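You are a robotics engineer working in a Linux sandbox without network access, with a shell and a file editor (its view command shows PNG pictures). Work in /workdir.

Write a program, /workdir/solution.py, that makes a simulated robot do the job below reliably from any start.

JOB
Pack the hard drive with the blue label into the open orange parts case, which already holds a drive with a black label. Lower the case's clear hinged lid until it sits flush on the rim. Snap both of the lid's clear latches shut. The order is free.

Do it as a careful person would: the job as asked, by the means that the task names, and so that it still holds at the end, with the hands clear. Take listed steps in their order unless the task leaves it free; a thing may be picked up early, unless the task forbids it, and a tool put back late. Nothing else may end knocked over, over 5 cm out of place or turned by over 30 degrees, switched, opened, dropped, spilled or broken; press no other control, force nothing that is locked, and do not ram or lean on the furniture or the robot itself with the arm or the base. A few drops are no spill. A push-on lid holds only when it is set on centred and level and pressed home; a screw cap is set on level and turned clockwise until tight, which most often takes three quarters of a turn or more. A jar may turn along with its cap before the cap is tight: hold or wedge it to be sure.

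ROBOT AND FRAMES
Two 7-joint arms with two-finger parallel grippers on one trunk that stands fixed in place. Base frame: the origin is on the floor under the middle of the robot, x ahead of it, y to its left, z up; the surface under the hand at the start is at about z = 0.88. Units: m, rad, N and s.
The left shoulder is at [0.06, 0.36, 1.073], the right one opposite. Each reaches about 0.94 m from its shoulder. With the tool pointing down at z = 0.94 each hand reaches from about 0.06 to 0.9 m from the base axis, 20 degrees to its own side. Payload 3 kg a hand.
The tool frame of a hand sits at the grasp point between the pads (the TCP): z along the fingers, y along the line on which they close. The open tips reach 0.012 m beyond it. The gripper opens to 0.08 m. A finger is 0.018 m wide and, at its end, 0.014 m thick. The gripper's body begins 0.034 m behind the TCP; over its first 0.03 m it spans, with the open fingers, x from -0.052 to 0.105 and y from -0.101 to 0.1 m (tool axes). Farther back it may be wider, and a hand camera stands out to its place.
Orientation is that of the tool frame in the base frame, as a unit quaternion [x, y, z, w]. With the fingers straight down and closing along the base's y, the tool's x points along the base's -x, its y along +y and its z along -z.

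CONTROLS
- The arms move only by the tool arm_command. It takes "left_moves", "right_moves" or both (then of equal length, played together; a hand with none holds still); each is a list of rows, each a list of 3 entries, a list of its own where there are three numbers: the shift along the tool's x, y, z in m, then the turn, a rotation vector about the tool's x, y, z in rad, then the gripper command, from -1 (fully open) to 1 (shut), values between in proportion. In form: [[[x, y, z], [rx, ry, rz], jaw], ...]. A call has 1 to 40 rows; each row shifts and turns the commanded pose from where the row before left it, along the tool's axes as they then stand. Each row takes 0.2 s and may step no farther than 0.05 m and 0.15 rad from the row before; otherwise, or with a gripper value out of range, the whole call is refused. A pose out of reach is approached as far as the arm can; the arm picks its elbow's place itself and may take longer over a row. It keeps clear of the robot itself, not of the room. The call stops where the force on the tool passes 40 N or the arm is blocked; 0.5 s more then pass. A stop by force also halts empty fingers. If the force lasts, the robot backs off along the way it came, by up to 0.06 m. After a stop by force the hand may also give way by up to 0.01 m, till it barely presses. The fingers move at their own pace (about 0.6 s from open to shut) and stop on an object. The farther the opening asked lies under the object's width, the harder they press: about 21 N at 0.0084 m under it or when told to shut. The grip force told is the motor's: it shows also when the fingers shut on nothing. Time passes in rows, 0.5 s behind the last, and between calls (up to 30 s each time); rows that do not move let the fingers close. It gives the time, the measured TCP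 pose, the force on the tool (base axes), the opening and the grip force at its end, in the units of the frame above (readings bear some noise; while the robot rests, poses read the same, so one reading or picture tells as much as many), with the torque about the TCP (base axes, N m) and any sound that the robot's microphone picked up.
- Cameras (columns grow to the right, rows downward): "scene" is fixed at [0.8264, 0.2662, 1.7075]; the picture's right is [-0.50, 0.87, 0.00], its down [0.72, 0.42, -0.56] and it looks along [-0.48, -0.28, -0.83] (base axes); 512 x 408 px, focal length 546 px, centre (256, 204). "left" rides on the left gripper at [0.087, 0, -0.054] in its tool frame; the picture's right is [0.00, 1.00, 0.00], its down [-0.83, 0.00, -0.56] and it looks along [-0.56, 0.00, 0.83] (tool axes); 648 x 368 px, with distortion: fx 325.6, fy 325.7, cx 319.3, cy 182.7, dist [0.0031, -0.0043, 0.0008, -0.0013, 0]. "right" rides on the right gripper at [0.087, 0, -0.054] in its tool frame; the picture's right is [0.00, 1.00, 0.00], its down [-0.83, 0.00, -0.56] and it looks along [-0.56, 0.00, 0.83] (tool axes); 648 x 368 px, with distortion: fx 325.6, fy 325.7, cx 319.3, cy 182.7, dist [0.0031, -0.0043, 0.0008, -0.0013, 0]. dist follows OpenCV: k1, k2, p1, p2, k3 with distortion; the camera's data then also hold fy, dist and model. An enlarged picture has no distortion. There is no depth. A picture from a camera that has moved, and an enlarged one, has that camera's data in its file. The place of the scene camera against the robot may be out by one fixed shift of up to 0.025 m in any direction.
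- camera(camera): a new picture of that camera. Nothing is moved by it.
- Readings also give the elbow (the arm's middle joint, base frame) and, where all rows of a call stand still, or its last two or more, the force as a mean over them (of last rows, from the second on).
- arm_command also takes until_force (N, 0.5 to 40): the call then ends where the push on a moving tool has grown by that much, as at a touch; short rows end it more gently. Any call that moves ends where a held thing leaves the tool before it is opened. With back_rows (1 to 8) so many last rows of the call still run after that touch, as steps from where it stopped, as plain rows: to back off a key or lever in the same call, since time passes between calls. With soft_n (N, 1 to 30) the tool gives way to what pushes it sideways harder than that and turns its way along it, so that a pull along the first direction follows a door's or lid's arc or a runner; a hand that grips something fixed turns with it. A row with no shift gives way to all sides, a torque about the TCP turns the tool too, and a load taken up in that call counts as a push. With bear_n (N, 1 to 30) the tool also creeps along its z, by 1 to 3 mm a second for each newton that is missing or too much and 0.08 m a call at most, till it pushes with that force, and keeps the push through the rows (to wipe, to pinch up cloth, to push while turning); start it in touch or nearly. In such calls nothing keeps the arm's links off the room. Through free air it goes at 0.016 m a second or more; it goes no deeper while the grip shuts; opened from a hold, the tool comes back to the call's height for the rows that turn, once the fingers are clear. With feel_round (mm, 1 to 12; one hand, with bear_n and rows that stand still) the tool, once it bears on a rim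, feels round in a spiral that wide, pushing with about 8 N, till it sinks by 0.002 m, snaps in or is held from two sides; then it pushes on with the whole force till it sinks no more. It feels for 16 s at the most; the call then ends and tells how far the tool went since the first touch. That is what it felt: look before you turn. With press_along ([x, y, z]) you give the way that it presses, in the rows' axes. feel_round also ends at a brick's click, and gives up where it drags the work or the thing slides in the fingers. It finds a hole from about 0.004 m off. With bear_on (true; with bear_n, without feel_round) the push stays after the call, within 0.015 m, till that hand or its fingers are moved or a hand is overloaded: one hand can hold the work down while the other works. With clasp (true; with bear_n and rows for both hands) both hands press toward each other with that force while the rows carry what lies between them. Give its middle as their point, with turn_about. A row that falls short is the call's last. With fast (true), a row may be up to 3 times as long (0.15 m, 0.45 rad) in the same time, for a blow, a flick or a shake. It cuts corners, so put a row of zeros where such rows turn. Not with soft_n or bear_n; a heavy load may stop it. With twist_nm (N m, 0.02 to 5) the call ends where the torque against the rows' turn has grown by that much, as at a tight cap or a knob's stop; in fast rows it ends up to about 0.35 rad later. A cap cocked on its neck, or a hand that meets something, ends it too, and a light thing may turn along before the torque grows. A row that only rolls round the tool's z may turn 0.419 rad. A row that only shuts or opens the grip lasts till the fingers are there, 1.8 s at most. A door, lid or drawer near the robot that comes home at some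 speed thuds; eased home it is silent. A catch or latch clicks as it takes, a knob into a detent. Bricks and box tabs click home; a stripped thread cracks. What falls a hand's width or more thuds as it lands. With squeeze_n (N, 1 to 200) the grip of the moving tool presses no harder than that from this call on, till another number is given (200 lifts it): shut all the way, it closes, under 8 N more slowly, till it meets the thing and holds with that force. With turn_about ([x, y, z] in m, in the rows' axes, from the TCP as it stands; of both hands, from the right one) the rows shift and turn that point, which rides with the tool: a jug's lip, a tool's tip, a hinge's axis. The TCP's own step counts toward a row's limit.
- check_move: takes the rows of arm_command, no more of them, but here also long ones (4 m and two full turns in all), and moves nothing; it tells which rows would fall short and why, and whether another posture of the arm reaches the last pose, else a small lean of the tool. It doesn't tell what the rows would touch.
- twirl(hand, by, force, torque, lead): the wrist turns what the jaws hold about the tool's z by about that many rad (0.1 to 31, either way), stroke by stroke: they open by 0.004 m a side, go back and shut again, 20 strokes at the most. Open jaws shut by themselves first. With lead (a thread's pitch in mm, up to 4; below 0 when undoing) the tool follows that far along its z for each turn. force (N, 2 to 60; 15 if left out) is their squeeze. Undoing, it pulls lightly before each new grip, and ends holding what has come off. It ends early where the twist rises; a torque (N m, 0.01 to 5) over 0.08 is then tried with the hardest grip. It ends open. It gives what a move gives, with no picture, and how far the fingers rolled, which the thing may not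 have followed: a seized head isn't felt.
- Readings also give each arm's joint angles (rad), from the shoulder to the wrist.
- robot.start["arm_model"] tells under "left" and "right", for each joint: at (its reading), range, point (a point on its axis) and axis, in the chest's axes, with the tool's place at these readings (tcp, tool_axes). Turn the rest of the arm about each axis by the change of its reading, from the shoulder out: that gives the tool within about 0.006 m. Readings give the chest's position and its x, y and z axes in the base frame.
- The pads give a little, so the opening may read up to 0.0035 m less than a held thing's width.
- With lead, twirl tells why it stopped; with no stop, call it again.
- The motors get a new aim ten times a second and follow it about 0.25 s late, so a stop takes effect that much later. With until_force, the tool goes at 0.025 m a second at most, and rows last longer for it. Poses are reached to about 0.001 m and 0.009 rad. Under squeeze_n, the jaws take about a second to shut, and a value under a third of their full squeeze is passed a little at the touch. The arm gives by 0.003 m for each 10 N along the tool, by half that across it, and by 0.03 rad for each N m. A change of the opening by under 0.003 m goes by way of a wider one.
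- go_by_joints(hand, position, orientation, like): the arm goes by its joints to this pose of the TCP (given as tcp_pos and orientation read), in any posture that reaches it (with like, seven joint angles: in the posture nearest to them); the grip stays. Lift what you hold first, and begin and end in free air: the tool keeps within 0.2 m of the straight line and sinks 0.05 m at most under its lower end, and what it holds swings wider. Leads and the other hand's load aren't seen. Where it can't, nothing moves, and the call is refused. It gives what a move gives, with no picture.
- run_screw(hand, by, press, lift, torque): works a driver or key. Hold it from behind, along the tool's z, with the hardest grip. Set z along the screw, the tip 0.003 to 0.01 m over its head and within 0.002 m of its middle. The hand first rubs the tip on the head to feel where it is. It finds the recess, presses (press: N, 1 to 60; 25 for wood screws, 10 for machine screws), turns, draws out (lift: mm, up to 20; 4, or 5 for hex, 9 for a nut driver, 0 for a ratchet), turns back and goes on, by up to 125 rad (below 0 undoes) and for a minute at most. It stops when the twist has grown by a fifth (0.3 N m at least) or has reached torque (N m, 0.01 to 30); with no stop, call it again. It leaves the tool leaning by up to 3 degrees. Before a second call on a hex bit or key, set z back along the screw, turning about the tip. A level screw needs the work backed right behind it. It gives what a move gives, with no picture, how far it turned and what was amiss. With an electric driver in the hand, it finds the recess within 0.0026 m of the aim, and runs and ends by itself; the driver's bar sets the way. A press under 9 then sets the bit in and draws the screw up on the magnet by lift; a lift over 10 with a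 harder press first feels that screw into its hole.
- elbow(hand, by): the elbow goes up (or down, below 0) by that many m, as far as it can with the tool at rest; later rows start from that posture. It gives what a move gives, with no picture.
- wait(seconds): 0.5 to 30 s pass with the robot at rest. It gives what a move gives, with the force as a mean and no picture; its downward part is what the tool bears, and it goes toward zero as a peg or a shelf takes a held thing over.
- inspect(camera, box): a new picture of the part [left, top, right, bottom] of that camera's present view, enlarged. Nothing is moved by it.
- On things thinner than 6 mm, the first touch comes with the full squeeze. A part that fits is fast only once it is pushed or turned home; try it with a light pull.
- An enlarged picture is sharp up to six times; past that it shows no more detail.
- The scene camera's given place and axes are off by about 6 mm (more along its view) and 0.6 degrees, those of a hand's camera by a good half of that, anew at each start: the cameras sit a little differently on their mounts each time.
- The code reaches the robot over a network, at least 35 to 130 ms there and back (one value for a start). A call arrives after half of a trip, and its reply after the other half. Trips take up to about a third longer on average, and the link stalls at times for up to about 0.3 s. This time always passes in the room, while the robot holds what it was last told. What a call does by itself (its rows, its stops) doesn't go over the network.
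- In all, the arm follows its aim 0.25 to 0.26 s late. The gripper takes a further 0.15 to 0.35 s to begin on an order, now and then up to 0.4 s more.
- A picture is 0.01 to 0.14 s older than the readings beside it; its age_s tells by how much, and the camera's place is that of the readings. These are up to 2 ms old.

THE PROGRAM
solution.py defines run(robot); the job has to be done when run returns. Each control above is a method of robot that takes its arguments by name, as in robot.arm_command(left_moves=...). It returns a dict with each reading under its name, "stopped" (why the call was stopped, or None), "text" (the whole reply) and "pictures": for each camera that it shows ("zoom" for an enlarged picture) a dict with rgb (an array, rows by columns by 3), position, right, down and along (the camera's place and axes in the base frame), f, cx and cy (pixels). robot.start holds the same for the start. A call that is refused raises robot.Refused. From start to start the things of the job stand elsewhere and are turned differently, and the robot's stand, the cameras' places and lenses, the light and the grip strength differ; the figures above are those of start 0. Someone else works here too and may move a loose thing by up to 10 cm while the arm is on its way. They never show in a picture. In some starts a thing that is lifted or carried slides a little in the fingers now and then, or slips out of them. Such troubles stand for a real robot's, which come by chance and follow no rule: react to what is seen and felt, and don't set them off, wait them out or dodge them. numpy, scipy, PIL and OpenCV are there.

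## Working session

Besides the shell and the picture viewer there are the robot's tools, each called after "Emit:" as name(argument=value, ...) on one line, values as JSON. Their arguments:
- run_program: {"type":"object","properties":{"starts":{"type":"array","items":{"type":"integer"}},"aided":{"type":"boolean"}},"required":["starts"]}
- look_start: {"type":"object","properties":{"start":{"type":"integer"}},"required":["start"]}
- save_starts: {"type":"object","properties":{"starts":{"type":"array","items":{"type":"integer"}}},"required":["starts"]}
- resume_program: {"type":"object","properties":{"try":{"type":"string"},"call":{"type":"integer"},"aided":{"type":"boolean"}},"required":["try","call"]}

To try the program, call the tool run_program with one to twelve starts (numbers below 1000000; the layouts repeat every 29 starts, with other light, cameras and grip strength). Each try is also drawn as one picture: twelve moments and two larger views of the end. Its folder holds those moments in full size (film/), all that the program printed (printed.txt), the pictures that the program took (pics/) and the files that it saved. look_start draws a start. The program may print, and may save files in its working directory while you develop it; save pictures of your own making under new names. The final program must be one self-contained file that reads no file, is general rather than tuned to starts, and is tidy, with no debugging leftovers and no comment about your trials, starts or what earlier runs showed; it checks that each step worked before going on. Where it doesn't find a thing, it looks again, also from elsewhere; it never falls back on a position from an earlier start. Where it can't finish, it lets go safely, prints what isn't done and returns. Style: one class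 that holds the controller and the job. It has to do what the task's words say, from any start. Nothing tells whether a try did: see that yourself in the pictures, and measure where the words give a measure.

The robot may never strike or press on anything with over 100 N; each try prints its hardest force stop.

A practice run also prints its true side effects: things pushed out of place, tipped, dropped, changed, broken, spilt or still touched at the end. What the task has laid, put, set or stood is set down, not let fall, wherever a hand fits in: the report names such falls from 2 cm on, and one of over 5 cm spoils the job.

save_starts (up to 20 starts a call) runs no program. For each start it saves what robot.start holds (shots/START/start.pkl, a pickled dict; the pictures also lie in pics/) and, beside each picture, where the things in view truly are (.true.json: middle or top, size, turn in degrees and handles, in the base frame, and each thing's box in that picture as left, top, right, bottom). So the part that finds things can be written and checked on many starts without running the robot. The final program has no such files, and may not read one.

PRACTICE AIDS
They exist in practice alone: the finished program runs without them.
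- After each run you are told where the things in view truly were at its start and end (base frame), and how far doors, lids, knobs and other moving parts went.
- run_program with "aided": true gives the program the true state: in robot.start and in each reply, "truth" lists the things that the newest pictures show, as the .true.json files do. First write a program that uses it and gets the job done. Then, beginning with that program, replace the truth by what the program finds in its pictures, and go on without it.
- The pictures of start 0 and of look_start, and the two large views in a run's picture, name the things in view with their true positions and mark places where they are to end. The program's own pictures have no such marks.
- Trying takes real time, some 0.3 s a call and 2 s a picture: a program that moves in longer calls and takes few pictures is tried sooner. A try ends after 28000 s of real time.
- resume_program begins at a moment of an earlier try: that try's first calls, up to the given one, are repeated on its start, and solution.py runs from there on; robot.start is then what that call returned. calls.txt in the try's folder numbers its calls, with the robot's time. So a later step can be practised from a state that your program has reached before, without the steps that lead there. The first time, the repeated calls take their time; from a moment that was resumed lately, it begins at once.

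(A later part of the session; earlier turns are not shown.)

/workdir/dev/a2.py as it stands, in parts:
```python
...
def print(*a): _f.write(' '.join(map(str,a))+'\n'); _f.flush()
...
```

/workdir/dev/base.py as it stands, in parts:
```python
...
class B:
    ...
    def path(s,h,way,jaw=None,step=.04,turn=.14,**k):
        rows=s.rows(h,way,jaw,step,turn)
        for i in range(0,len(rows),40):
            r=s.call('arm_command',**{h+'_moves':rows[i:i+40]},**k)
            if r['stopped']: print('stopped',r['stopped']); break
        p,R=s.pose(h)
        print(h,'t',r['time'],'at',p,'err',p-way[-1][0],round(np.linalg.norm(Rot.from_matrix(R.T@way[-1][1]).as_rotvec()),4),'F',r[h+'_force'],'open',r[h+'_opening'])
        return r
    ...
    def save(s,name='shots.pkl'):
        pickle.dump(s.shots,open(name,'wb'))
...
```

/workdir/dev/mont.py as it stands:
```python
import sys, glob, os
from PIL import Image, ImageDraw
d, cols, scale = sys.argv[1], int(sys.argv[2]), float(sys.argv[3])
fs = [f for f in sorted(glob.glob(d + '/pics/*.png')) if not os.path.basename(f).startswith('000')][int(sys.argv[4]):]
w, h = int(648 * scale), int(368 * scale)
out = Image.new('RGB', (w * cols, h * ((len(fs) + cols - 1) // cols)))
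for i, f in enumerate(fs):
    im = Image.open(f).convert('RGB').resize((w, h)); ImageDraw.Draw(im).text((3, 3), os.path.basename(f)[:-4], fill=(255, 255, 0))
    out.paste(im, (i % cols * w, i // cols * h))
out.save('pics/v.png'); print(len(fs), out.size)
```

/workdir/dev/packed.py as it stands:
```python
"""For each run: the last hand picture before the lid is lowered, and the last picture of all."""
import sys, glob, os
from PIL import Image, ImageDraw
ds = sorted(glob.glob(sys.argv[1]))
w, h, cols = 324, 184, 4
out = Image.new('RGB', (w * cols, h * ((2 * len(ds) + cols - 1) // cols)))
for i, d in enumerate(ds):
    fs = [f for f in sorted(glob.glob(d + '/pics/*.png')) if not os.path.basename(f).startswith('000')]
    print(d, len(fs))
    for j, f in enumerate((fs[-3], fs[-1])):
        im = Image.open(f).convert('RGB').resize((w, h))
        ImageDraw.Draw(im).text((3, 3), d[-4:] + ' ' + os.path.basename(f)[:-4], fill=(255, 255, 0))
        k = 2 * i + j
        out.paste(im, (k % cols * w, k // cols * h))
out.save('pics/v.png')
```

Emit:
run_program(starts=[2022,2023,2024,2025,2026,2027,2028,2029])

```text
start 2022: the program ran to its end; ended at 169 s after 131 calls; force stops 0; side effects: none; picture: runs/054_start2022/film.png
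truly, at the start (base frame, m): hard drive middle [0.611, -0.328, 0.885], turned -93.0 degrees; orange parts case top [0.481, 0.141, 0.883], turned 71.0 degrees; parts case lid middle [0.423, 0.161, 0.988], turned to 92.0 degrees (shut 0.0, open 92.0); left case latch middle [0.402, 0.105, 1.064], turned to 80.0 degrees (shut 0.0, open 80.0); right case latch middle [0.442, 0.22, 1.064], turned to 80.0 degrees (shut 0.0, open 80.0); disk eraser switch middle [0.807, 0.256, 0.974], turned to -22.0 degrees (shut -22.0, open 22.0); hard drive middle [0.469, 0.107, 0.889], turned 71.0 degrees; parts case middle [0.483, 0.14, 0.903], turned 71.0 degrees; board fragment middle [0.7, 0.3, 0.884], turned -90.0 degrees
truly, at the end (base frame, m): parts case lid middle [0.478, 0.142, 0.932], turned to -0.0 degrees (shut 0.0, open 92.0); left case latch middle [0.519, 0.066, 0.917], turned to -0.0 degrees (shut 0.0, open 80.0); right case latch middle [0.556, 0.182, 0.917], turned to -0.0 degrees (shut 0.0, open 80.0); parts case middle [0.48, 0.141, 0.903], turned 72.0 degrees; flex offcut middle [0.689, 0.08, 0.888], turned 44.0 degrees; board fragment middle [0.7, 0.3, 0.884], turned -90.0 degrees; disk eraser switch middle [0.807, 0.256, 0.974], turned to -22.0 degrees (shut -22.0, open 22.0); steel bracket middle [0.745, 0.089, 0.884], turned 111.0 degrees; monitor socket middle [0.77, 0.335, 0.886], turned -23.0 degrees; lithium cell middle [0.685, -0.13, 0.889], turned -90.0 degrees; disk eraser drawer middle [0.861, 0.19, 0.909], slid to 0.0 (shut 0.0, open 0.125)
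truly, parts that move: parts case lid turns from 0 (shut) to 92 (open) degrees: 92 at the start, -0 to 92 on the way, -0 at the end; left case latch turns from 0 (shut) to 80 (open) degrees: 80 at the start, -0 to 80 on the way, -0 at the end; right case latch turns from 0 (shut) to 80 (open) degrees: 80 at the start, -0 to 80 on the way, -0 at the end; disk eraser switch turns from -22 (shut) to 22 (open) degrees: -22 at the start, -22 to -22 on the way, -22 at the end; laptop lid turns from 0 (shut) to 120 (open) degrees: -0 at the start, -0 to -0 on the way, -0 at the end; erase button slides from 0 (shut) to 3 (open) mm: -0 at the start, -0 to -0 on the way, -0 at the end; preheater dial turns from 0 (shut) to 120 (open) degrees: 0 at the start, 0 to 0 on the way, 0 at the end; test button slides from 0 (shut) to 3 (open) mm: -0 at the start, -0 to -0 on the way, -0 at the end
The drive is packed, the lid is flush and both latches are shut.

start 2023: the program ran to its end; ended at 149 s after 107 calls; force stops 0; side effects: none; picture: runs/054_start2023/film.png
truly, at the start (base frame, m): hard drive middle [0.499, -0.07, 0.885], turned -80.0 degrees; orange parts case top [0.501, 0.085, 0.883], turned 5.0 degrees; parts case lid middle [0.495, 0.146, 0.988], turned to 92.0 degrees (shut 0.0, open 92.0); left case latch middle [0.435, 0.142, 1.064], turned to 80.0 degrees (shut 0.0, open 80.0); right case latch middle [0.557, 0.153, 1.064], turned to 80.0 degrees (shut 0.0, open 80.0); erase button middle [0.711, 0.026, 0.977], slid to -0.0 (shut 0.0, open 0.003); flex offcut middle [0.589, -0.02, 0.888], turned 44.0 degrees; lithium cell middle [0.585, -0.23, 0.889], turned -90.0 degrees; parts case middle [0.501, 0.083, 0.903], turned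 5.0 degrees; hard drive middle [0.465, 0.082, 0.889], turned 5.0 degrees; lithium cell middle [0.619, -0.23, 0.889], turned -90.0 degrees; steel bracket middle [0.645, -0.011, 0.884], turned 111.0 degrees; test button middle [0.701, -0.166, 0.909], slid to -0.0 (shut 0.0, open 0.003); lithium cell middle [0.653, -0.23, 0.889], turned -90.0 degrees; cell tester spring contact middle [0.78, -0.087, 0.944], slid to -0.0 (shut 0.0, open 0.011); disk eraser switch middle [0.707, 0.156, 0.974], turned to -22.0 degrees (shut -22.0, open 22.0)
truly, at the end (base frame, m): hard drive middle [0.482, 0.084, 0.898], turned -85.0 degrees; orange parts case top [0.501, 0.086, 0.883], turned 5.0 degrees; parts case lid middle [0.501, 0.086, 0.932], turned to -0.0 degrees (shut 0.0, open 92.0); left case latch middle [0.447, 0.019, 0.917], turned to -0.0 degrees (shut 0.0, open 80.0); right case latch middle [0.569, 0.03, 0.917], turned to 0.1 degrees (shut 0.0, open 80.0); parts case middle [0.502, 0.084, 0.903], turned 5.0 degrees; hard drive middle [0.466, 0.083, 0.889], turned 5.0 degrees; antenna lead middle [0.343, 0.614, 0.87]; antenna lead middle [0.363, 0.608, 0.868]; erase button middle [0.711, 0.026, 0.977], slid to -0.0 (shut 0.0, open 0.003); disk eraser switch middle [0.707, 0.156, 0.974], turned to -22.0 degrees (shut -22.0, open 22.0); screwdriver tray middle [0.432, 0.509, 0.9], turned -93.0 degrees; flex offcut middle [0.589, -0.02, 0.888], turned 44.0 degrees; board fragment middle [0.6, 0.2, 0.884], turned -90.0 degrees; precision screwdriver middle [0.433, 0.523, 0.891], turned -93.0 degrees; precision screwdriver middle [0.431, 0.497, 0.891], turned -93.0 degrees
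truly, parts that move: parts case lid turns from 0 (shut) to 92 (open) degrees: 92 at the start, -0 to 92 on the way, -0 at the end; left case latch turns from 0 (shut) to 80 (open) degrees: 80 at the start, -0 to 80 on the way, -0 at the end; right case latch turns from 0 (shut) to 80 (open) degrees: 80 at the start, 0.1 to 80 on the way, 0.1 at the end; erase button slides from 0 (shut) to 3 (open) mm: -0 at the start, -0 to -0 on the way, -0 at the end; test button slides from 0 (shut) to 3 (open) mm: -0 at the start, -0 to -0 on the way, -0 at the end; cell tester spring contact slides from 0 (shut) to 11 (open) mm: -0 at the start, -0 to -0 on the way, -0 at the end; disk eraser switch turns from -22 (shut) to 22 (open) degrees: -22 at the start, -22 to -22 on the way, -22 at the end; laptop lid turns from 0 (shut) to 120 (open) degrees: -0 at the start, -0 to -0 on the way, -0 at the end
The drive is packed, the lid is flush and both latches are shut.

start 2024: the program ran to its end; ended at 119 s after 91 calls; force stops 0; side effects: none; picture: runs/054_start2024/film.png
truly, at the start (base frame, m): hard drive middle [0.492, -0.216, 0.885], turned 54.0 degrees; orange parts case top [0.466, 0.047, 0.883], turned -101.0 degrees; parts case lid middle [0.527, 0.035, 0.988], turned to 92.0 degrees (shut 0.0, open 92.0); left case latch middle [0.539, 0.094, 1.064], turned to 80.0 degrees (shut 0.0, open 80.0); right case latch middle [0.516, -0.026, 1.064], turned to 80.0 degrees (shut 0.0, open 80.0); hard drive middle [0.473, 0.082, 0.889], turned -101.0 degrees; parts case middle [0.464, 0.047, 0.903], turned -101.0 degrees
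truly, at the end (base frame, m): hard drive middle [0.472, 0.066, 0.898], turned -12.0 degrees; orange parts case top [0.468, 0.047, 0.883], turned -102.0 degrees; parts case lid middle [0.468, 0.047, 0.932], turned to -0.0 degrees (shut 0.0, open 92.0); left case latch middle [0.419, 0.118, 0.917], turned to -0.0 degrees (shut 0.0, open 80.0); right case latch middle [0.395, -0.002, 0.917], turned to -0.0 degrees (shut 0.0, open 80.0); parts case middle [0.466, 0.047, 0.903], turned -102.0 degrees; hard drive middle [0.475, 0.082, 0.889], turned -102.0 degrees; flex offcut middle [0.689, 0.03, 0.888], turned 44.0 degrees; screwdriver tray middle [0.532, 0.559, 0.9], turned -93.0 degrees; steel bracket middle [0.745, 0.039, 0.884], turned 111.0 degrees; erase button middle [0.811, 0.076, 0.977], slid to -0.0 (shut 0.0, open 0.003); precision screwdriver middle [0.531, 0.547, 0.891], turned -93.0 degrees; precision screwdriver middle [0.53, 0.521, 0.891], turned -93.0 degrees; precision screwdriver middle [0.533, 0.573, 0.891], turned -93.0 degrees; lithium cell middle [0.685, -0.18, 0.889], turned -90.0 degrees; lithium cell middle [0.719, -0.18, 0.889], turned -90.0 degrees
truly, parts that move: parts case lid turns from 0 (shut) to 92 (open) degrees: 92 at the start, -0 to 92 on the way, -0 at the end; left case latch turns from 0 (shut) to 80 (open) degrees: 80 at the start, -0 to 80 on the way, -0 at the end; right case latch turns from 0 (shut) to 80 (open) degrees: 80 at the start, -0 to 80 on the way, -0 at the end; erase button slides from 0 (shut) to 3 (open) mm: -0 at the start, -0 to -0 on the way, -0 at the end; disk eraser switch turns from -22 (shut) to 22 (open) degrees: -22 at the start, -22 to -22 on the way, -22 at the end; preheater dial turns from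 0 (shut) to 120 (open) degrees: 0 at the start, 0 to 0 on the way, 0 at the end; test button slides from 0 (shut) to 3 (open) mm: -0 at the start, -0 to -0 on the way, -0 at the end; disk eraser drawer slides from 0 (shut) to 125 (open) mm: 0 at the start, 0 to 0 on the way, 0 at the end
The drive is packed, the lid is flush and both latches are shut.

start 2025: the program ran to its end; ended at 118 s after 93 calls; force stops 0; side effects: none; picture: runs/054_start2025/film.png
truly, at the start (base frame, m): hard drive middle [0.46, -0.122, 0.885], turned -82.0 degrees; orange parts case top [0.474, 0.075, 0.883], turned -96.0 degrees; parts case lid middle [0.535, 0.068, 0.988], turned to 92.0 degrees (shut 0.0, open 92.0); left case latch middle [0.543, 0.128, 1.064], turned to 80.0 degrees (shut 0.0, open 80.0); right case latch middle [0.53, 0.007, 1.064], turned to 80.0 degrees (shut 0.0, open 80.0); disk eraser switch middle [0.707, 0.206, 0.974], turned to -22.0 degrees (shut -22.0, open 22.0); board fragment middle [0.6, 0.25, 0.884], turned -90.0 degrees; monitor socket middle [0.67, 0.285, 0.886], turned -23.0 degrees; erase button middle [0.711, 0.076, 0.977], slid to -0.0 (shut 0.0, open 0.003); lithium cell middle [0.585, -0.18, 0.889], turned -90.0 degrees; lithium cell middle [0.619, -0.18, 0.889], turned -90.0 degrees; test button middle [0.701, -0.116, 0.909], slid to -0.0 (shut 0.0, open 0.003); lithium cell middle [0.653, -0.18, 0.889], turned -90.0 degrees; disk eraser drawer middle [0.761, 0.14, 0.909], slid to 0.0 (shut 0.0, open 0.125); display module middle [0.697, 0.531, 0.92], turned -114.0 degrees; cell tester spring contact middle [0.78, -0.037, 0.944], slid to -0.0 (shut 0.0, open 0.011)
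truly, at the end (base frame, m): parts case lid middle [0.476, 0.075, 0.932], turned to -0.0 degrees (shut 0.0, open 92.0); left case latch middle [0.421, 0.142, 0.917], turned to -0.0 degrees (shut 0.0, open 80.0); right case latch middle [0.406, 0.021, 0.917], turned to -0.0 degrees (shut 0.0, open 80.0); parts case middle [0.473, 0.075, 0.903], turned -97.0 degrees; flex offcut middle [0.589, 0.03, 0.888], turned 44.0 degrees; erase button middle [0.711, 0.076, 0.977], slid to -0.0 (shut 0.0, open 0.003); steel bracket middle [0.645, 0.039, 0.884], turned 111.0 degrees; disk eraser switch middle [0.707, 0.206, 0.974], turned to -22.0 degrees (shut -22.0, open 22.0); plastic offcut middle [0.527, 0.601, 0.922], turned -145.0 degrees; board fragment middle [0.6, 0.25, 0.884], turned -90.0 degrees; laptop lid middle [0.332, 0.843, 0.912], turned to -0.0 degrees (shut 0.0, open 120.0); lithium cell middle [0.585, -0.18, 0.889], turned -90.0 degrees; test button middle [0.701, -0.116, 0.909], slid to -0.0 (shut 0.0, open 0.003); laptop middle [0.334, 0.843, 0.894], turned -86.0 degrees; cell tester spring contact middle [0.78, -0.037, 0.944], slid to -0.0 (shut 0.0, open 0.011); lithium cell middle [0.619, -0.18, 0.889], turned -90.0 degrees
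truly, parts that move: parts case lid turns from 0 (shut) to 92 (open) degrees: 92 at the start, -0 to 92 on the way, -0 at the end; left case latch turns from 0 (shut) to 80 (open) degrees: 80 at the start, -0 to 80 on the way, -0 at the end; right case latch turns from 0 (shut) to 80 (open) degrees: 80 at the start, -0 to 80 on the way, -0 at the end; disk eraser switch turns from -22 (shut) to 22 (open) degrees: -22 at the start, -22 to -22 on the way, -22 at the end; erase button slides from 0 (shut) to 3 (open) mm: -0 at the start, -0 to -0 on the way, -0 at the end; test button slides from 0 (shut) to 3 (open) mm: -0 at the start, -0 to -0 on the way, -0 at the end; disk eraser drawer slides from 0 (shut) to 125 (open) mm: 0 at the start, 0 to 0 on the way, 0 at the end; cell tester spring contact slides from 0 (shut) to 11 (open) mm: -0 at the start, -0 to -0 on the way, -0 at the end
The drive is packed, the lid is flush and both latches are shut.

start 2026: the program ran to its end; ended at 150 s after 105 calls; force stops 0; side effects: none; picture: runs/054_start2026/film.png
truly, at the start (base frame, m): hard drive middle [0.474, -0.116, 0.885], turned 176.0 degrees; orange parts case top [0.396, 0.218, 0.883], turned -92.0 degrees; parts case lid middle [0.458, 0.216, 0.988], turned to 92.0 degrees (shut 0.0, open 92.0); left case latch middle [0.46, 0.276, 1.064], turned to 80.0 degrees (shut 0.0, open 80.0); right case latch middle [0.457, 0.154, 1.064], turned to 80.0 degrees (shut 0.0, open 80.0); precision screwdriver middle [0.48, 0.571, 0.891], turned -93.0 degrees; screwdriver tray middle [0.482, 0.609, 0.9], turned -93.0 degrees; precision screwdriver middle [0.481, 0.597, 0.891], turned -93.0 degrees; plastic offcut middle [0.577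, 0.651, 0.922], turned -145.0 degrees; precision screwdriver middle [0.483, 0.623, 0.891], turned -93.0 degrees; board fragment middle [0.617, 0.607, 0.896], turned 131.0 degrees; erase button middle [0.761, 0.126, 0.977], slid to -0.0 (shut 0.0, open 0.003)
truly, at the end (base frame, m): hard drive middle [0.398, 0.239, 0.898], turned 179.0 degrees; orange parts case top [0.398, 0.218, 0.883], turned -91.0 degrees; parts case lid middle [0.398, 0.218, 0.932], turned to -0.0 degrees (shut 0.0, open 92.0); left case latch middle [0.336, 0.279, 0.917], turned to -0.0 degrees (shut 0.0, open 80.0); right case latch middle [0.335, 0.157, 0.917], turned to 0.1 degrees (shut 0.0, open 80.0); parts case middle [0.395, 0.218, 0.903], turned -91.0 degrees; hard drive middle [0.398, 0.254, 0.889], turned -91.0 degrees; screwdriver tray middle [0.482, 0.609, 0.9], turned -93.0 degrees; precision screwdriver middle [0.483, 0.623, 0.891], turned -93.0 degrees; flex offcut middle [0.639, 0.08, 0.888], turned 44.0 degrees; board fragment middle [0.65, 0.3, 0.884], turned -90.0 degrees; disk eraser switch middle [0.757, 0.256, 0.974], turned to -22.0 degrees (shut -22.0, open 22.0); erase button middle [0.761, 0.126, 0.977], slid to -0.0 (shut 0.0, open 0.003); laptop lid middle [0.381, 0.893, 0.912], turned to -0.0 degrees (shut 0.0, open 120.0); steel bracket middle [0.695, 0.089, 0.884], turned 111.0 degrees; laptop middle [0.384, 0.893, 0.894], turned -86.0 degrees
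truly, parts that move: parts case lid turns from 0 (shut) to 92 (open) degrees: 92 at the start, -0 to 92 on the way, -0 at the end; left case latch turns from 0 (shut) to 80 (open) degrees: 80 at the start, -0 to 80 on the way, -0 at the end; right case latch turns from 0 (shut) to 80 (open) degrees: 80 at the start, 0.1 to 80 on the way, 0.1 at the end; erase button slides from 0 (shut) to 3 (open) mm: -0 at the start, -0 to -0 on the way, -0 at the end; laptop lid turns from 0 (shut) to 120 (open) degrees: -0 at the start, -0 to -0 on the way, -0 at the end; disk eraser switch turns from -22 (shut) to 22 (open) degrees: -22 at the start, -22 to -22 on the way, -22 at the end; test button slides from 0 (shut) to 3 (open) mm: -0 at the start, -0 to -0 on the way, -0 at the end; preheater dial turns from 0 (shut) to 120 (open) degrees: 0 at the start, 0 to 0 on the way, 0 at the end
The drive is packed, the lid is flush and both latches are shut.

start 2027: the program ran to its end; ended at 152 s after 113 calls; force stops 0; side effects: none; picture: runs/054_start2027/film.png
truly, at the start (base frame, m): hard drive middle [0.531, -0.015, 0.885], turned 104.0 degrees; orange parts case top [0.479, 0.236, 0.883], turned 60.0 degrees; parts case lid middle [0.426, 0.267, 0.988], turned to 92.0 degrees (shut 0.0, open 92.0); left case latch middle [0.394, 0.216, 1.064], turned to 80.0 degrees (shut 0.0, open 80.0); right case latch middle [0.456, 0.321, 1.064], turned to 80.0 degrees (shut 0.0, open 80.0); erase button middle [0.811, 0.026, 0.977], slid to -0.0 (shut 0.0, open 0.003); flex offcut middle [0.689, -0.02, 0.888], turned 44.0 degrees; screwdriver tray middle [0.532, 0.509, 0.9], turned -93.0 degrees; hard drive middle [0.461, 0.205, 0.889],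 turned 60.0 degrees; disk eraser switch middle [0.807, 0.156, 0.974], turned to -22.0 degrees (shut -22.0, open 22.0); steel bracket middle [0.745, -0.011, 0.884], turned 111.0 degrees; precision screwdriver middle [0.531, 0.497, 0.891], turned -93.0 degrees; precision screwdriver middle [0.53, 0.471, 0.891], turned -93.0 degrees; precision screwdriver middle [0.533, 0.523, 0.891], turned -93.0 degrees; antenna lead middle [0.443, 0.614, 0.87]; parts case middle [0.481, 0.235, 0.903], turned 60.0 degrees
truly, at the end (base frame, m): parts case lid middle [0.478, 0.236, 0.932], turned to -0.0 degrees (shut 0.0, open 92.0); left case latch middle [0.5, 0.153, 0.917], turned to -0.0 degrees (shut 0.0, open 80.0); right case latch middle [0.563, 0.258, 0.917], turned to 0.1 degrees (shut 0.0, open 80.0); parts case middle [0.48, 0.235, 0.903], turned 59.0 degrees; precision screwdriver middle [0.53, 0.471, 0.891], turned -93.0 degrees; board fragment middle [0.7, 0.2, 0.884], turned -90.0 degrees; precision screwdriver middle [0.531, 0.497, 0.891], turned -93.0 degrees; screwdriver tray middle [0.532, 0.509, 0.9], turned -93.0 degrees; precision screwdriver middle [0.533, 0.523, 0.891], turned -93.0 degrees; flex offcut middle [0.689, -0.02, 0.888], turned 44.0 degrees
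truly, parts that move: parts case lid turns from 0 (shut) to 92 (open) degrees: 92 at the start, -0 to 92 on the way, -0 at the end; left case latch turns from 0 (shut) to 80 (open) degrees: 80 at the start, -0 to 80 on the way, -0 at the end; right case latch turns from 0 (shut) to 80 (open) degrees: 80 at the start, 0.1 to 80 on the way, 0.1 at the end; erase button slides from 0 (shut) to 3 (open) mm: -0 at the start, -0 to -0 on the way, -0 at the end; disk eraser switch turns from -22 (shut) to 22 (open) degrees: -22 at the start, -22 to -22 on the way, -22 at the end; laptop lid turns from 0 (shut) to 120 (open) degrees: -0 at the start, -0 to -0 on the way, -0 at the end; disk eraser drawer slides from 0 (shut) to 125 (open) mm: 0 at the start, 0 to 0 on the way, 0 at the end
The drive is packed, the lid is flush and both latches are shut.

start 2028: the program ran to its end; ended at 117 s after 92 calls; force stops 0; side effects: none; picture: runs/054_start2028/film.png
truly, at the start (base frame, m): hard drive middle [0.392, -0.3, 0.885], turned 126.0 degrees; orange parts case top [0.439, -0.019, 0.883], turned 25.0 degrees; parts case lid middle [0.413, 0.037, 0.988], turned to 92.0 degrees (shut 0.0, open 92.0); left case latch middle [0.358, 0.013, 1.064], turned to 80.0 degrees (shut 0.0, open 80.0); right case latch middle [0.469, 0.064, 1.064], turned to 80.0 degrees (shut 0.0, open 80.0); disk eraser switch middle [0.707, 0.156, 0.974], turned to -22.0 degrees (shut -22.0, open 22.0); preheater dial middle [0.694, -0.376, 0.91], turned to 0.0 degrees (shut 0.0, open 120.0); router board middle [0.61, -0.36, 0.887], turned -90.0 degrees; erase button middle [0.711, 0.026, 0.977], slid to -0.0 (shut 0.0, open 0.003); lithium cell middle [0.585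, -0.23, 0.889], turned -90.0 degrees; lithium cell middle [0.619, -0.23, 0.889], turned -90.0 degrees; board fragment middle [0.6, 0.2, 0.884], turned -90.0 degrees; lithium cell middle [0.653, -0.23, 0.889], turned -90.0 degrees; choke coil middle [0.6, -0.435, 0.883], turned 86.0 degrees; monitor socket middle [0.67, 0.235, 0.886], turned -23.0 degrees; board preheater middle [0.79, -0.32, 0.916], turned -90.0 degrees
truly, at the end (base frame, m): parts case lid middle [0.437, -0.017, 0.932], turned to -0.0 degrees (shut 0.0, open 92.0); left case latch middle [0.409, -0.098, 0.917], turned to -0.0 degrees (shut 0.0, open 80.0); right case latch middle [0.52, -0.047, 0.917], turned to -0.0 degrees (shut 0.0, open 80.0); parts case middle [0.438, -0.019, 0.903], turned 24.0 degrees; screwdriver tray middle [0.432, 0.509, 0.9], turned -93.0 degrees; flex offcut middle [0.589, -0.02, 0.888], turned 44.0 degrees; precision screwdriver middle [0.433, 0.523, 0.891], turned -93.0 degrees; precision screwdriver middle [0.431, 0.497, 0.891], turned -93.0 degrees; erase button middle [0.711, 0.026, 0.977], slid to -0.0 (shut 0.0, open 0.003); steel bracket middle [0.645, -0.011, 0.884], turned 111.0 degrees; lithium cell middle [0.585, -0.23, 0.889], turned -90.0 degrees; disk eraser switch middle [0.707, 0.156, 0.974], turned to -22.0 degrees (shut -22.0, open 22.0); lithium cell middle [0.619, -0.23, 0.889], turned -90.0 degrees; board fragment middle [0.6, 0.2, 0.884], turned -90.0 degrees; test button middle [0.701, -0.166, 0.909], slid to -0.0 (shut 0.0, open 0.003); board fragment middle [0.567, 0.507, 0.896], turned 131.0 degrees
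truly, parts that move: parts case lid turns from 0 (shut) to 92 (open) degrees: 92 at the start, -0 to 92 on the way, -0 at the end; left case latch turns from 0 (shut) to 80 (open) degrees: 80 at the start, -0 to 80 on the way, -0 at the end; right case latch turns from 0 (shut) to 80 (open) degrees: 80 at the start, -0 to 80 on the way, -0 at the end; disk eraser switch turns from -22 (shut) to 22 (open) degrees: -22 at the start, -22 to -22 on the way, -22 at the end; preheater dial turns from 0 (shut) to 120 (open) degrees: 0 at the start, 0 to 0 on the way, 0 at the end; erase button slides from 0 (shut) to 3 (open) mm: -0 at the start, -0 to -0 on the way, -0 at the end; test button slides from 0 (shut) to 3 (open) mm: -0 at the start, -0 to -0 on the way, -0 at the end; fume extractor switch turns from -22 (shut) to 22 (open) degrees: -22 at the start, -22 to -22 on the way, -22 at the end
The drive is packed, the lid is flush and both latches are shut.

start 2029: the program ran to its end; ended at 149 s after 111 calls; force stops 0; side effects: none; picture: runs/054_start2029/film.png
truly, at the start (base frame, m): hard drive middle [0.531, -0.088, 0.885], turned 142.0 degrees; orange parts case top [0.461, 0.247, 0.883], turned -99.0 degrees; parts case lid middle [0.522, 0.237, 0.988], turned to 92.0 degrees (shut 0.0, open 92.0); left case latch middle [0.533, 0.296, 1.064], turned to 80.0 degrees (shut 0.0, open 80.0); right case latch middle [0.513, 0.176, 1.064], turned to 80.0 degrees (shut 0.0, open 80.0); erase button middle [0.761, 0.076, 0.977], slid to -0.0 (shut 0.0, open 0.003); flex offcut middle [0.639, 0.03, 0.888], turned 44.0 degrees; steel bracket middle [0.695, 0.039, 0.884], turned 111.0 degrees; lithium cell middle [0.635,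 -0.18, 0.889], turned -90.0 degrees; test button middle [0.751, -0.116, 0.909], slid to -0.0 (shut 0.0, open 0.003); disk eraser switch middle [0.757, 0.206, 0.974], turned to -22.0 degrees (shut -22.0, open 22.0); lithium cell middle [0.669, -0.18, 0.889], turned -90.0 degrees; cell tester spring contact middle [0.83, -0.037, 0.944], slid to -0.0 (shut 0.0, open 0.011); screwdriver tray middle [0.482, 0.559, 0.9], turned -93.0 degrees; precision screwdriver middle [0.48, 0.521, 0.891], turned -93.0 degrees; precision screwdriver middle [0.481, 0.547, 0.891], turned -93.0 degrees
truly, at the end (base frame, m): hard drive middle [0.465, 0.266, 0.898], turned -8.0 degrees; orange parts case top [0.462, 0.247, 0.883], turned -98.0 degrees; parts case lid middle [0.462, 0.247, 0.932], turned to -0.0 degrees (shut 0.0, open 92.0); left case latch middle [0.409, 0.315, 0.917], turned to 0.0 degrees (shut 0.0, open 80.0); right case latch middle [0.392, 0.194, 0.917], turned to -0.0 degrees (shut 0.0, open 80.0); parts case middle [0.46, 0.247, 0.903], turned -98.0 degrees; hard drive middle [0.467, 0.283, 0.889], turned -98.0 degrees; board fragment middle [0.65, 0.25, 0.884], turned -90.0 degrees; screwdriver tray middle [0.482, 0.559, 0.9], turned -93.0 degrees; disk eraser switch middle [0.757, 0.206, 0.974], turned to -22.0 degrees (shut -22.0, open 22.0); precision screwdriver middle [0.481, 0.547, 0.891], turned -93.0 degrees; precision screwdriver middle [0.483, 0.573, 0.891], turned -93.0 degrees; precision screwdriver middle [0.48, 0.521, 0.891], turned -93.0 degrees; monitor socket middle [0.72, 0.285, 0.886], turned -23.0 degrees; steel bracket middle [0.695, 0.039, 0.884], turned 111.0 degrees; disk eraser drawer middle [0.811, 0.14, 0.909], slid to 0.0 (shut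 0.0, open 0.125)
truly, parts that move: parts case lid turns from 0 (shut) to 92 (open) degrees: 92 at the start, -0 to 92 on the way, -0 at the end; left case latch turns from 0 (shut) to 80 (open) degrees: 80 at the start, 0 to 80 on the way, 0 at the end; right case latch turns from 0 (shut) to 80 (open) degrees: 80 at the start, -0 to 80 on the way, -0 at the end; erase button slides from 0 (shut) to 3 (open) mm: -0 at the start, -0 to -0 on the way, -0 at the end; test button slides from 0 (shut) to 3 (open) mm: -0 at the start, -0 to -0 on the way, -0 at the end; disk eraser switch turns from -22 (shut) to 22 (open) degrees: -22 at the start, -22 to -22 on the way, -22 at the end; cell tester spring contact slides from 0 (shut) to 11 (open) mm: -0 at the start, -0 to -0 on the way, -0 at the end; laptop lid turns from 0 (shut) to 120 (open) degrees: -0 at the start, -0 to -0 on the way, -0 at the end
The drive is packed, the lid is flush and both latches are shut.
```

```bash
cd /workdir && python dev/packed.py 'runs/05[34]_start*' >/dev/null && python - <<'E'
from PIL import Image
im=Image.open('pics/v.png'); im.resize((int(im.width*0.85),int(im.height*0.85))).save('pics/v17.png')
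import glob,os
for d in sorted(glob.glob('runs/048_start*')+glob.glob('runs/05[34]_start*')):
    fs=[os.path.basename(f)[:5] for f in sorted(glob.glob(d+'/pics/*.png')) if not os.path.basename(f).startswith('000')]
    print(d[-4:],len(fs),' '.join(f.replace('_','').lstrip('0') for f in fs))
E
```

```text
2001 20 6r 12l 16l 20l 23l 29l 31l 33l 38l 52l 55l 60l 62l 65l 71l 76l 89l 93l 117l 142l
2002 17 5r 9r 13r 17r 20r 25r 27r 29r 35r 40r 53r 60l 64l 68l 71l 96l 121l
2003 17 6r 9r 13r 19r 22r 28r 30r 32r 37r 42r 55r 62l 66l 70l 73l 96l 122l
2004 19 5r 12l 15l 19l 22l 27l 30l 32l 40l 44l 48l 51l 53l 58l 63l 78l 82l 111l 139l
2005 17 6r 9r 13r 17r 20r 25r 28r 30r 34r 39r 54r 61l 65l 69l 72l 94l 120l
2006 17 5r 9r 13r 17r 20r 26r 28r 30r 34r 39r 52r 59l 63l 67l 70l 95l 121l
2007 18 6r 9r 13r 17r 20r 26l 30l 34l 37l 42l 44l 46l 51l 56l 71l 75l 99l 124l
2008 17 6r 9r 13r 17r 20r 25r 28r 30r 35r 40r 55r 62l 66l 70l 73l 99l 126l
2009 17 6r 9r 13r 17r 20r 25r 27r 30r 34r 39r 55r 62l 66l 70l 73l 100l 127l
2010 14 6r 9r 13r 17r 20r 25r 27r 29r 34r 39r 54r 58r 83r 111r
2011 14 6r 9r 13r 17r 20r 25r 27r 29r 34r 39r 53r 57r 81r 108r
2012 14 6r 9r 13r 17r 20r 25r 27r 29r 34r 39r 53r 57r 79r 109r
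2013 14 5r 12l 15l 19l 22l 27l 29l 31l 36l 41l 55l 59l 84l 113l
2014 17 6r 9r 13r 17r 20r 25r 28r 30r 35r 40r 54r 61l 65l 69l 72l 93l 117l
2015 18 5r 11l 15l 19l 22l 28r 32r 36r 39r 44r 46r 48r 53r 58r 72r 76r 100r 129r
2016 20 5r 12l 15l 19l 22l 27l 30l 32l 35l 50l 53l 58l 60l 63l 67l 73l 87l 91l 113l 138l
2017 15 6r 9r 13r 17r 20r 25r 27r 29r 35r 40r 53r 57r 83r 109r 130r
2018 17 6r 9r 13r 17r 20r 26r 28r 30r 35r 40r 53r 60l 63l 67l 70l 98l 127l
2019 14 5r 12l 15l 19l 22l 28l 31l 33l 39l 44l 58l 62l 88l 118l
2020 17 6r 9r 13r 17r 20r 25r 27r 30r 37r 42r 57r 64l 68l 72l 75l 100l 125l
2021 14 5r 11l 15l 19l 22l 27l 29l 31l 36l 41l 55l 59l 83l 110l
2022 23 6r 9r 13r 17r 20r 25r 28r 30r 36r 50r 54r 59r 61r 63r 69r 74r 87r 94l 98l 101l 105l 128l 156l
2023 18 6r 12l 16l 20l 23l 29r 33r 37r 40r 45r 47r 49r 54r 59r 75r 79r 101r 128r
2024 14 6r 9r 13r 17r 20r 25r 27r 29r 33r 38r 52r 56r 81r 109r
2025 14 6r 9r 13r 17r 20r 25r 27r 29r 35r 40r 54r 58r 81r 111r
2026 18 5r 11l 15l 19l 22l 29r 33r 37r 40r 45r 47r 49r 55r 61r 74r 78r 102r 127r
2027 18 5r 12l 15l 19l 22l 30r 34r 42r 45r 50r 52r 54r 59r 64r 77r 85l 108l 134l
2028 14 6r 9r 13r 17r 20r 25r 27r 29r 34r 39r 53r 57r 80r 110r
2029 18 5r 12l 15l 19l 22l 31r 34r 42r 45r 50r 52r 54r 58r 63r 79r 83r 105r 131r
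```

View /workdir/pics/v17.png

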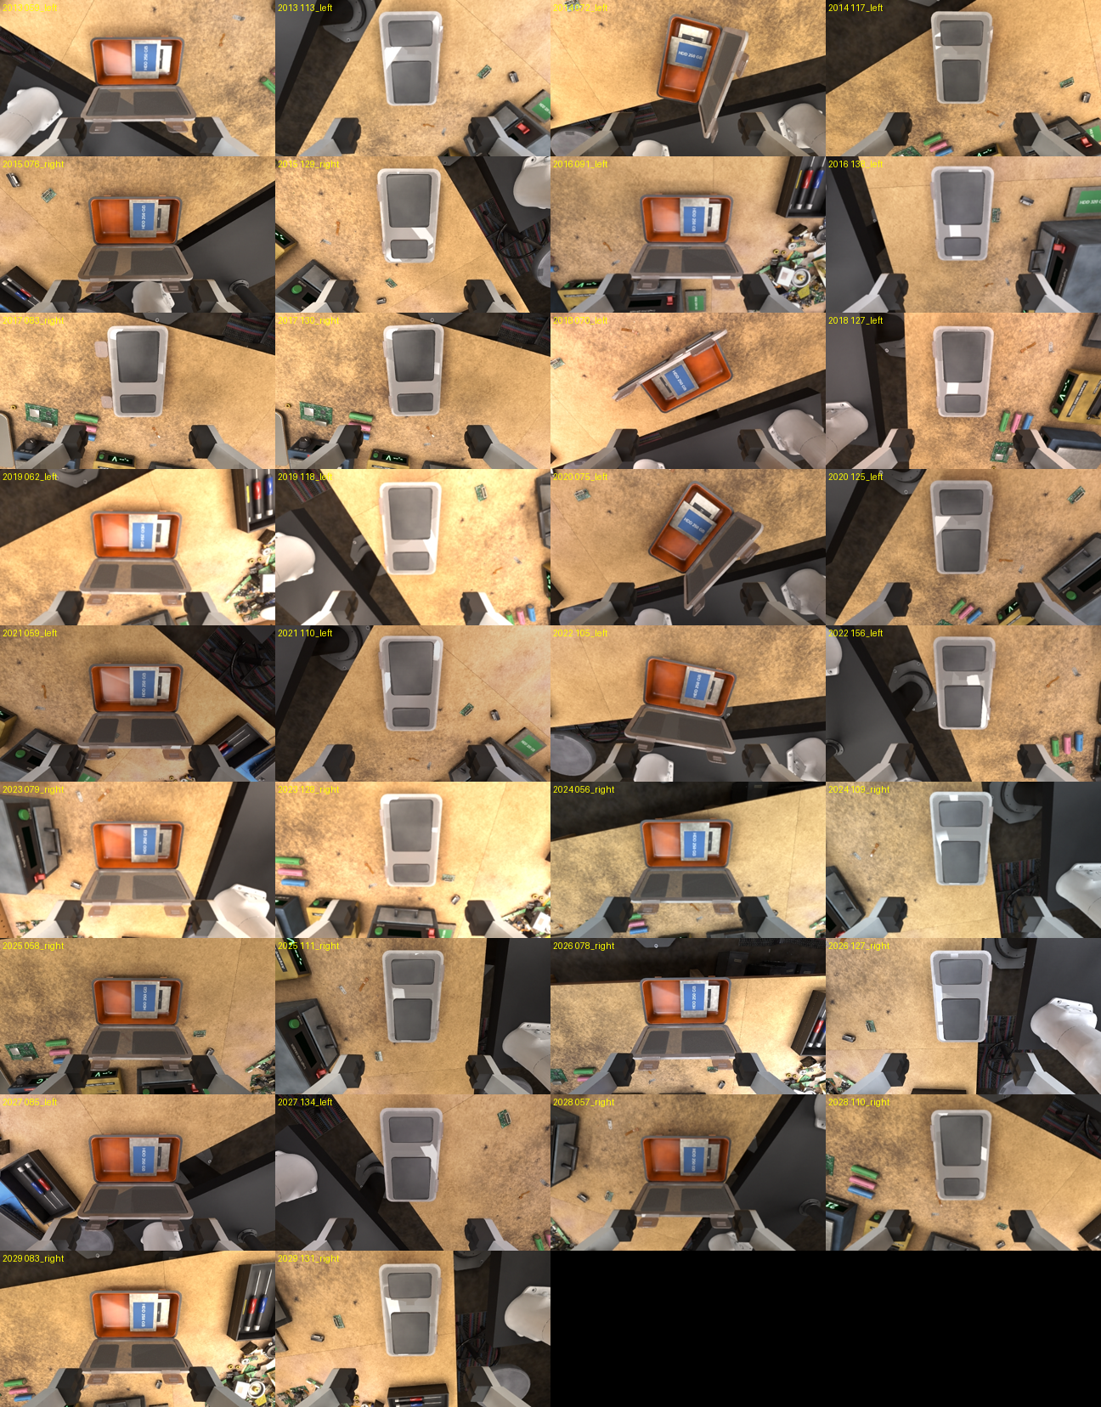

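```bash
cd /workdir && python dev/mont.py runs/053_start2016 6 0.33 5 && cp pics/v.png pics/a.png && python dev/mont.py runs/054_start2022 6 0.33 5 && cp pics/v.png pics/b.png && python dev/mont.py runs/053_start2017 5 0.396 10 && cp pics/v.png pics/c.png && python - <<'E'
from PIL import Image
ims=[Image.open(f'pics/{n}.png') for n in 'abc']
out=Image.new('RGB',(max(i.width for i in ims),sum(i.height+12 for i in ims)),'white'); y=0
for i in ims: out.paste(i,(0,y)); y+=i.height+12
out.save('pics/v.png')
E
sed -n 27,42p runs/053_start2016/calls.txt | tr '\n' ';'; echo; sed -n 25,42p runs/054_start2022/calls.txt | tr '\n' ';'; echo; sed -n 70,110p runs/053_start2017/calls.txt | tr '\n' ';'
```

```text
15 (1278, 363)
18 (1278, 363)
5 (1280, 145)
27 34.7 s camera;28 35.5 s arm_command;29 38.5 s arm_command;30 38.6 s camera;31 40.2 s arm_command;32 41.0 s arm_command;33 43.7 s arm_command;34 45.3 s arm_command;35 46.5 s arm_command;36 48.0 s arm_command;37 48.1 s check_move;38 49.1 s arm_command;39 49.9 s arm_command;40 49.9 s check_move;41 52.7 s arm_command;42 52.8 s camera;
25 30.9 s camera;26 31.7 s arm_command;27 32.4 s arm_command;28 33.2 s arm_command;29 35.9 s arm_command;30 35.9 s camera;31 37.6 s arm_command;32 38.4 s arm_command;33 41.6 s arm_command;34 43.1 s arm_command;35 44.3 s arm_command;36 45.8 s arm_command;37 45.9 s check_move;38 46.8 s arm_command;39 47.6 s arm_command;40 47.6 s check_move;41 50.2 s arm_command;42 50.2 s camera;
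70 96.1 s camera;71 97.7 s arm_command;72 97.8 s check_move;73 99.9 s arm_command;74 102.4 s arm_command;75 103.2 s arm_command;76 103.9 s arm_command;77 105.3 s arm_command;78 106.0 s arm_command;79 106.8 s arm_command;80 110.1 s arm_command;81 111.3 s arm_command;82 112.6 s arm_command;83 113.4 s arm_command;84 116.7 s arm_command;85 117.9 s arm_command;86 119.4 s arm_command;87 119.5 s check_move;88 120.8 s arm_command;89 122.2 s arm_command;90 122.2 s check_move;91 123.8 s arm_command;92 123.8 s camera;93 125.4 s arm_command;94 125.5 s check_move;95 127.9 s arm_command;96 128.6 s arm_command;97 129.4 s arm_command;98 132.7 s arm_command;99 133.5 s arm_command;100 134.2 s arm_command;101 135.0 s arm_command;102 135.8 s arm_command;103 136.9 s arm_command;104 138.4 s arm_command;105 138.5 s check_move;106 139.8 s arm_command;107 141.2 s arm_command;108 141.3 s check_move;109 142.8 s arm_command;110 142.9 s camera;
```

View /workdir/pics/v.png

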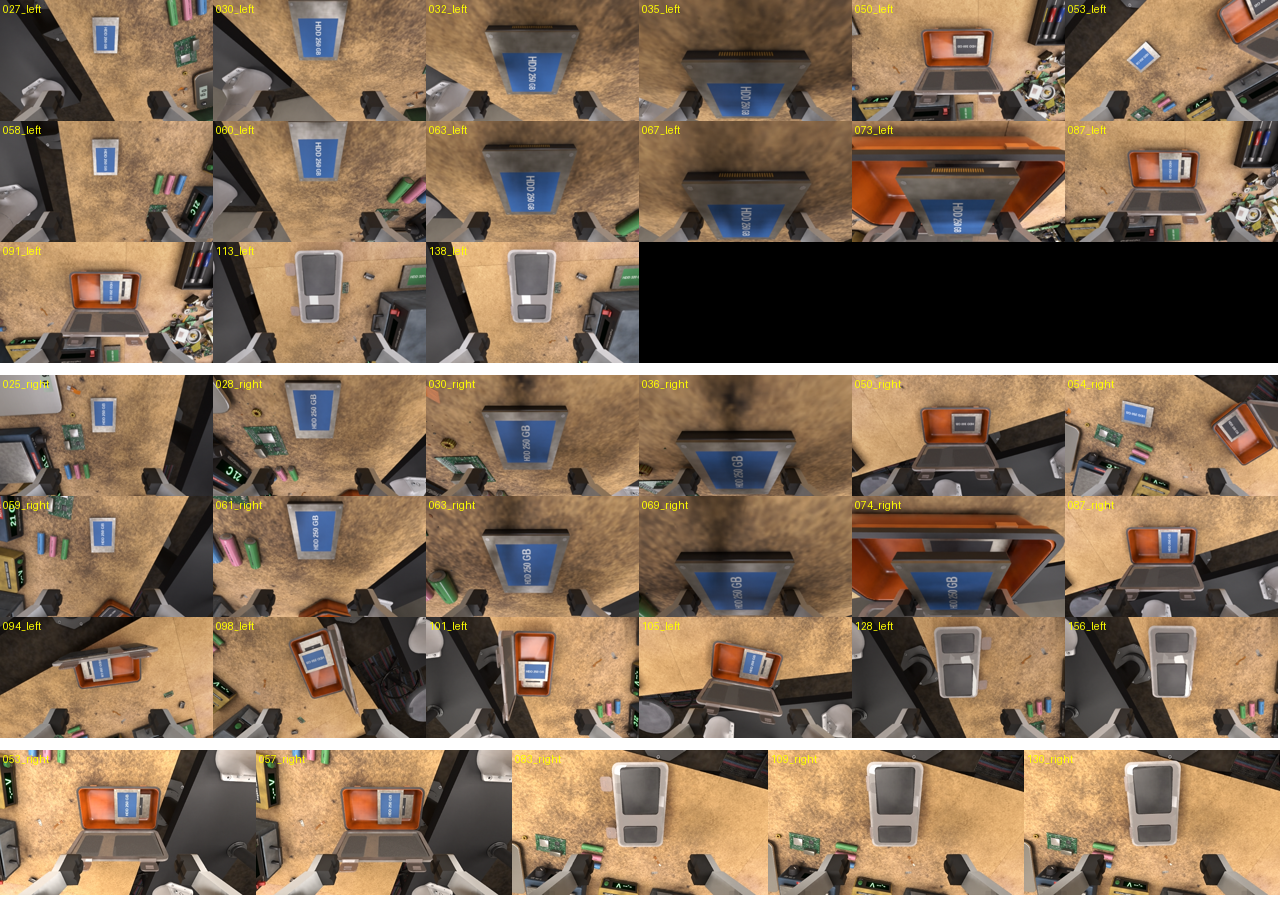

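```bash
cd /workdir && cat > solution.py <<'E'
def run(robot):
    s = robot.start
    print(s["stopped"], "|", s.get("heard"), "|", s["left_tcp_pos"], s["left_opening"], s["right_tcp_pos"], s["right_opening"])
E
```

```text
(no output)
```

Emit:
resume_program(try="053_start2016", call=33)

```text
start 2016: the program ran to its end; ended at 44 s after 0 calls; force stops 0; side effects: none; picture: runs/055_start2016/film.png
truly, at the start (base frame, m): hard drive middle [0.456, -0.17, 0.885], turned -113.0 degrees; orange parts case top [0.564, 0.26, 0.883], turned -94.0 degrees; parts case lid middle [0.626, 0.256, 0.988], turned to 92.0 degrees (shut 0.0, open 92.0); left case latch middle [0.631, 0.316, 1.064], turned to 80.0 degrees (shut 0.0, open 80.0); right case latch middle [0.623, 0.194, 1.064], turned to 80.0 degrees (shut 0.0, open 80.0); erase button middle [0.761, 0.076, 0.977], slid to -0.0 (shut 0.0, open 0.003); flex offcut middle [0.639, 0.03, 0.888], turned 44.0 degrees; steel bracket middle [0.695, 0.039, 0.884], turned 111.0 degrees; disk eraser switch middle [0.757, 0.206, 0.974], turned to -22.0 degrees (shut -22.0, open 22.0); parts case middle [0.562, 0.26, 0.903], turned -94.0 degrees; lithium cell middle [0.635, -0.18, 0.889], turned -90.0 degrees; precision screwdriver middle [0.48, 0.521, 0.891], turned -93.0 degrees; lithium cell middle [0.669, -0.18, 0.889], turned -90.0 degrees; test button middle [0.751, -0.116, 0.909], slid to -0.0 (shut 0.0, open 0.003); screwdriver tray middle [0.482, 0.559, 0.9], turned -93.0 degrees; hard drive middle [0.566, 0.296, 0.889], turned -94.0 degrees
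truly, at the end (base frame, m): hard drive middle [0.47, -0.102, 0.885], turned -89.0 degrees; orange parts case top [0.564, 0.26, 0.883], turned -94.0 degrees; parts case lid middle [0.626, 0.256, 0.988], turned to 92.0 degrees (shut 0.0, open 92.0); left case latch middle [0.631, 0.316, 1.064], turned to 80.0 degrees (shut 0.0, open 80.0); right case latch middle [0.623, 0.194, 1.064], turned to 80.0 degrees (shut 0.0, open 80.0); flex offcut middle [0.639, 0.03, 0.888], turned 44.0 degrees; steel bracket middle [0.695, 0.039, 0.884], turned 111.0 degrees; lithium cell middle [0.635, -0.18, 0.889], turned -90.0 degrees; lithium cell middle [0.669, -0.18, 0.889], turned -90.0 degrees; lithium cell middle [0.703, -0.18, 0.889], turned -90.0 degrees; parts case middle [0.562, 0.26, 0.903], turned -94.0 degrees; test button middle [0.751, -0.116, 0.909], slid to -0.0 (shut 0.0, open 0.003); erase button middle [0.761, 0.076, 0.977], slid to -0.0 (shut 0.0, open 0.003); board fragment middle [0.65, 0.25, 0.884], turned -90.0 degrees; hard drive middle [0.566, 0.296, 0.889], turned -94.0 degrees; cell tester middle [0.82, -0.07, 0.912], turned -90.0 degrees
truly, parts that move: parts case lid turns from 0 (shut) to 92 (open) degrees: 92 at the start, 92 to 92 on the way, 92 at the end; left case latch turns from 0 (shut) to 80 (open) degrees: 80 at the start, 80 to 80 on the way, 80 at the end; right case latch turns from 0 (shut) to 80 (open) degrees: 80 at the start, 80 to 80 on the way, 80 at the end; erase button slides from 0 (shut) to 3 (open) mm: -0 at the start, -0 to -0 on the way, -0 at the end; disk eraser switch turns from -22 (shut) to 22 (open) degrees: -22 at the start, -22 to -22 on the way, -22 at the end; test button slides from 0 (shut) to 3 (open) mm: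 -0 at the start, -0 to -0 on the way, -0 at the end; laptop lid turns from 0 (shut) to 120 (open) degrees: -0 at the start, -0 to -0 on the way, -0 at the end; disk eraser drawer slides from 0 (shut) to 125 (open) mm: 0 at the start, 0 to 0 on the way, 0 at the end
stopped in row 11 (left hand): the held thing left the tool; the commanded pose is now the measured one | None | [0.4986, -0.0048, 0.9226] 0.0 [0.2385, -0.5586, 1.1215] 0.0799
```

Emit:
resume_program(try="054_start2022", call=33)

```text
start 2022: the program ran to its end; ended at 42 s after 0 calls; force stops 0; side effects: none; picture: runs/056_start2022/film.png
truly, at the start (base frame, m): hard drive middle [0.611, -0.328, 0.885], turned -93.0 degrees; orange parts case top [0.481, 0.141, 0.883], turned 71.0 degrees; parts case lid middle [0.423, 0.161, 0.988], turned to 92.0 degrees (shut 0.0, open 92.0); left case latch middle [0.402, 0.105, 1.064], turned to 80.0 degrees (shut 0.0, open 80.0); right case latch middle [0.442, 0.22, 1.064], turned to 80.0 degrees (shut 0.0, open 80.0); disk eraser switch middle [0.807, 0.256, 0.974], turned to -22.0 degrees (shut -22.0, open 22.0); hard drive middle [0.469, 0.107, 0.889], turned 71.0 degrees; parts case middle [0.483, 0.14, 0.903], turned 71.0 degrees; board fragment middle [0.7, 0.3, 0.884], turned -90.0 degrees
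truly, at the end (base frame, m): hard drive middle [0.585, -0.195, 0.885], turned -75.0 degrees; orange parts case top [0.481, 0.141, 0.883], turned 71.0 degrees; parts case lid middle [0.423, 0.161, 0.988], turned to 92.0 degrees (shut 0.0, open 92.0); left case latch middle [0.402, 0.105, 1.064], turned to 80.0 degrees (shut 0.0, open 80.0); right case latch middle [0.442, 0.22, 1.064], turned to 80.0 degrees (shut 0.0, open 80.0); lithium cell middle [0.685, -0.13, 0.889], turned -90.0 degrees; lithium cell middle [0.719, -0.13, 0.889], turned -90.0 degrees; lithium cell middle [0.753, -0.13, 0.889], turned -90.0 degrees; flex offcut middle [0.689, 0.08, 0.888], turned 44.0 degrees; hard drive middle [0.469, 0.107, 0.889], turned 71.0 degrees; router board middle [0.71, -0.26, 0.887], turned -90.0 degrees; test button middle [0.801, -0.066, 0.909], slid to -0.0 (shut 0.0, open 0.003); parts case middle [0.483, 0.14, 0.903], turned 71.0 degrees; steel bracket middle [0.745, 0.089, 0.884], turned 111.0 degrees; choke coil middle [0.7, -0.335, 0.883], turned 86.0 degrees; preheater dial middle [0.794, -0.276, 0.91], turned to 0.0 degrees (shut 0.0, open 120.0)
truly, parts that move: parts case lid turns from 0 (shut) to 92 (open) degrees: 92 at the start, 92 to 92 on the way, 92 at the end; left case latch turns from 0 (shut) to 80 (open) degrees: 80 at the start, 80 to 80 on the way, 80 at the end; right case latch turns from 0 (shut) to 80 (open) degrees: 80 at the start, 80 to 80 on the way, 80 at the end; disk eraser switch turns from -22 (shut) to 22 (open) degrees: -22 at the start, -22 to -22 on the way, -22 at the end; laptop lid turns from 0 (shut) to 120 (open) degrees: -0 at the start, -0 to -0 on the way, -0 at the end; erase button slides from 0 (shut) to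 3 (open) mm: -0 at the start, -0 to -0 on the way, -0 at the end; preheater dial turns from 0 (shut) to 120 (open) degrees: 0 at the start, 0 to 0 on the way, 0 at the end; scrap scale tare button slides from 0 (shut) to 2 (open) mm: -0 at the start, -0 to -0 on the way, -0 at the end
stopped in row 14 (right hand): the held thing left the tool; the commanded pose is now the measured one | None | [0.2394, 0.5608, 1.1187] 0.0799 [0.5616, -0.0887, 0.9217] 0.0
```

```bash
cd /workdir && cp dev/solution_final1.py solution.py && cmp solution.py runs/054_start2029/solution.py && echo restored && wc -l solution.py
```

```text
restored
1094 solution.py
```

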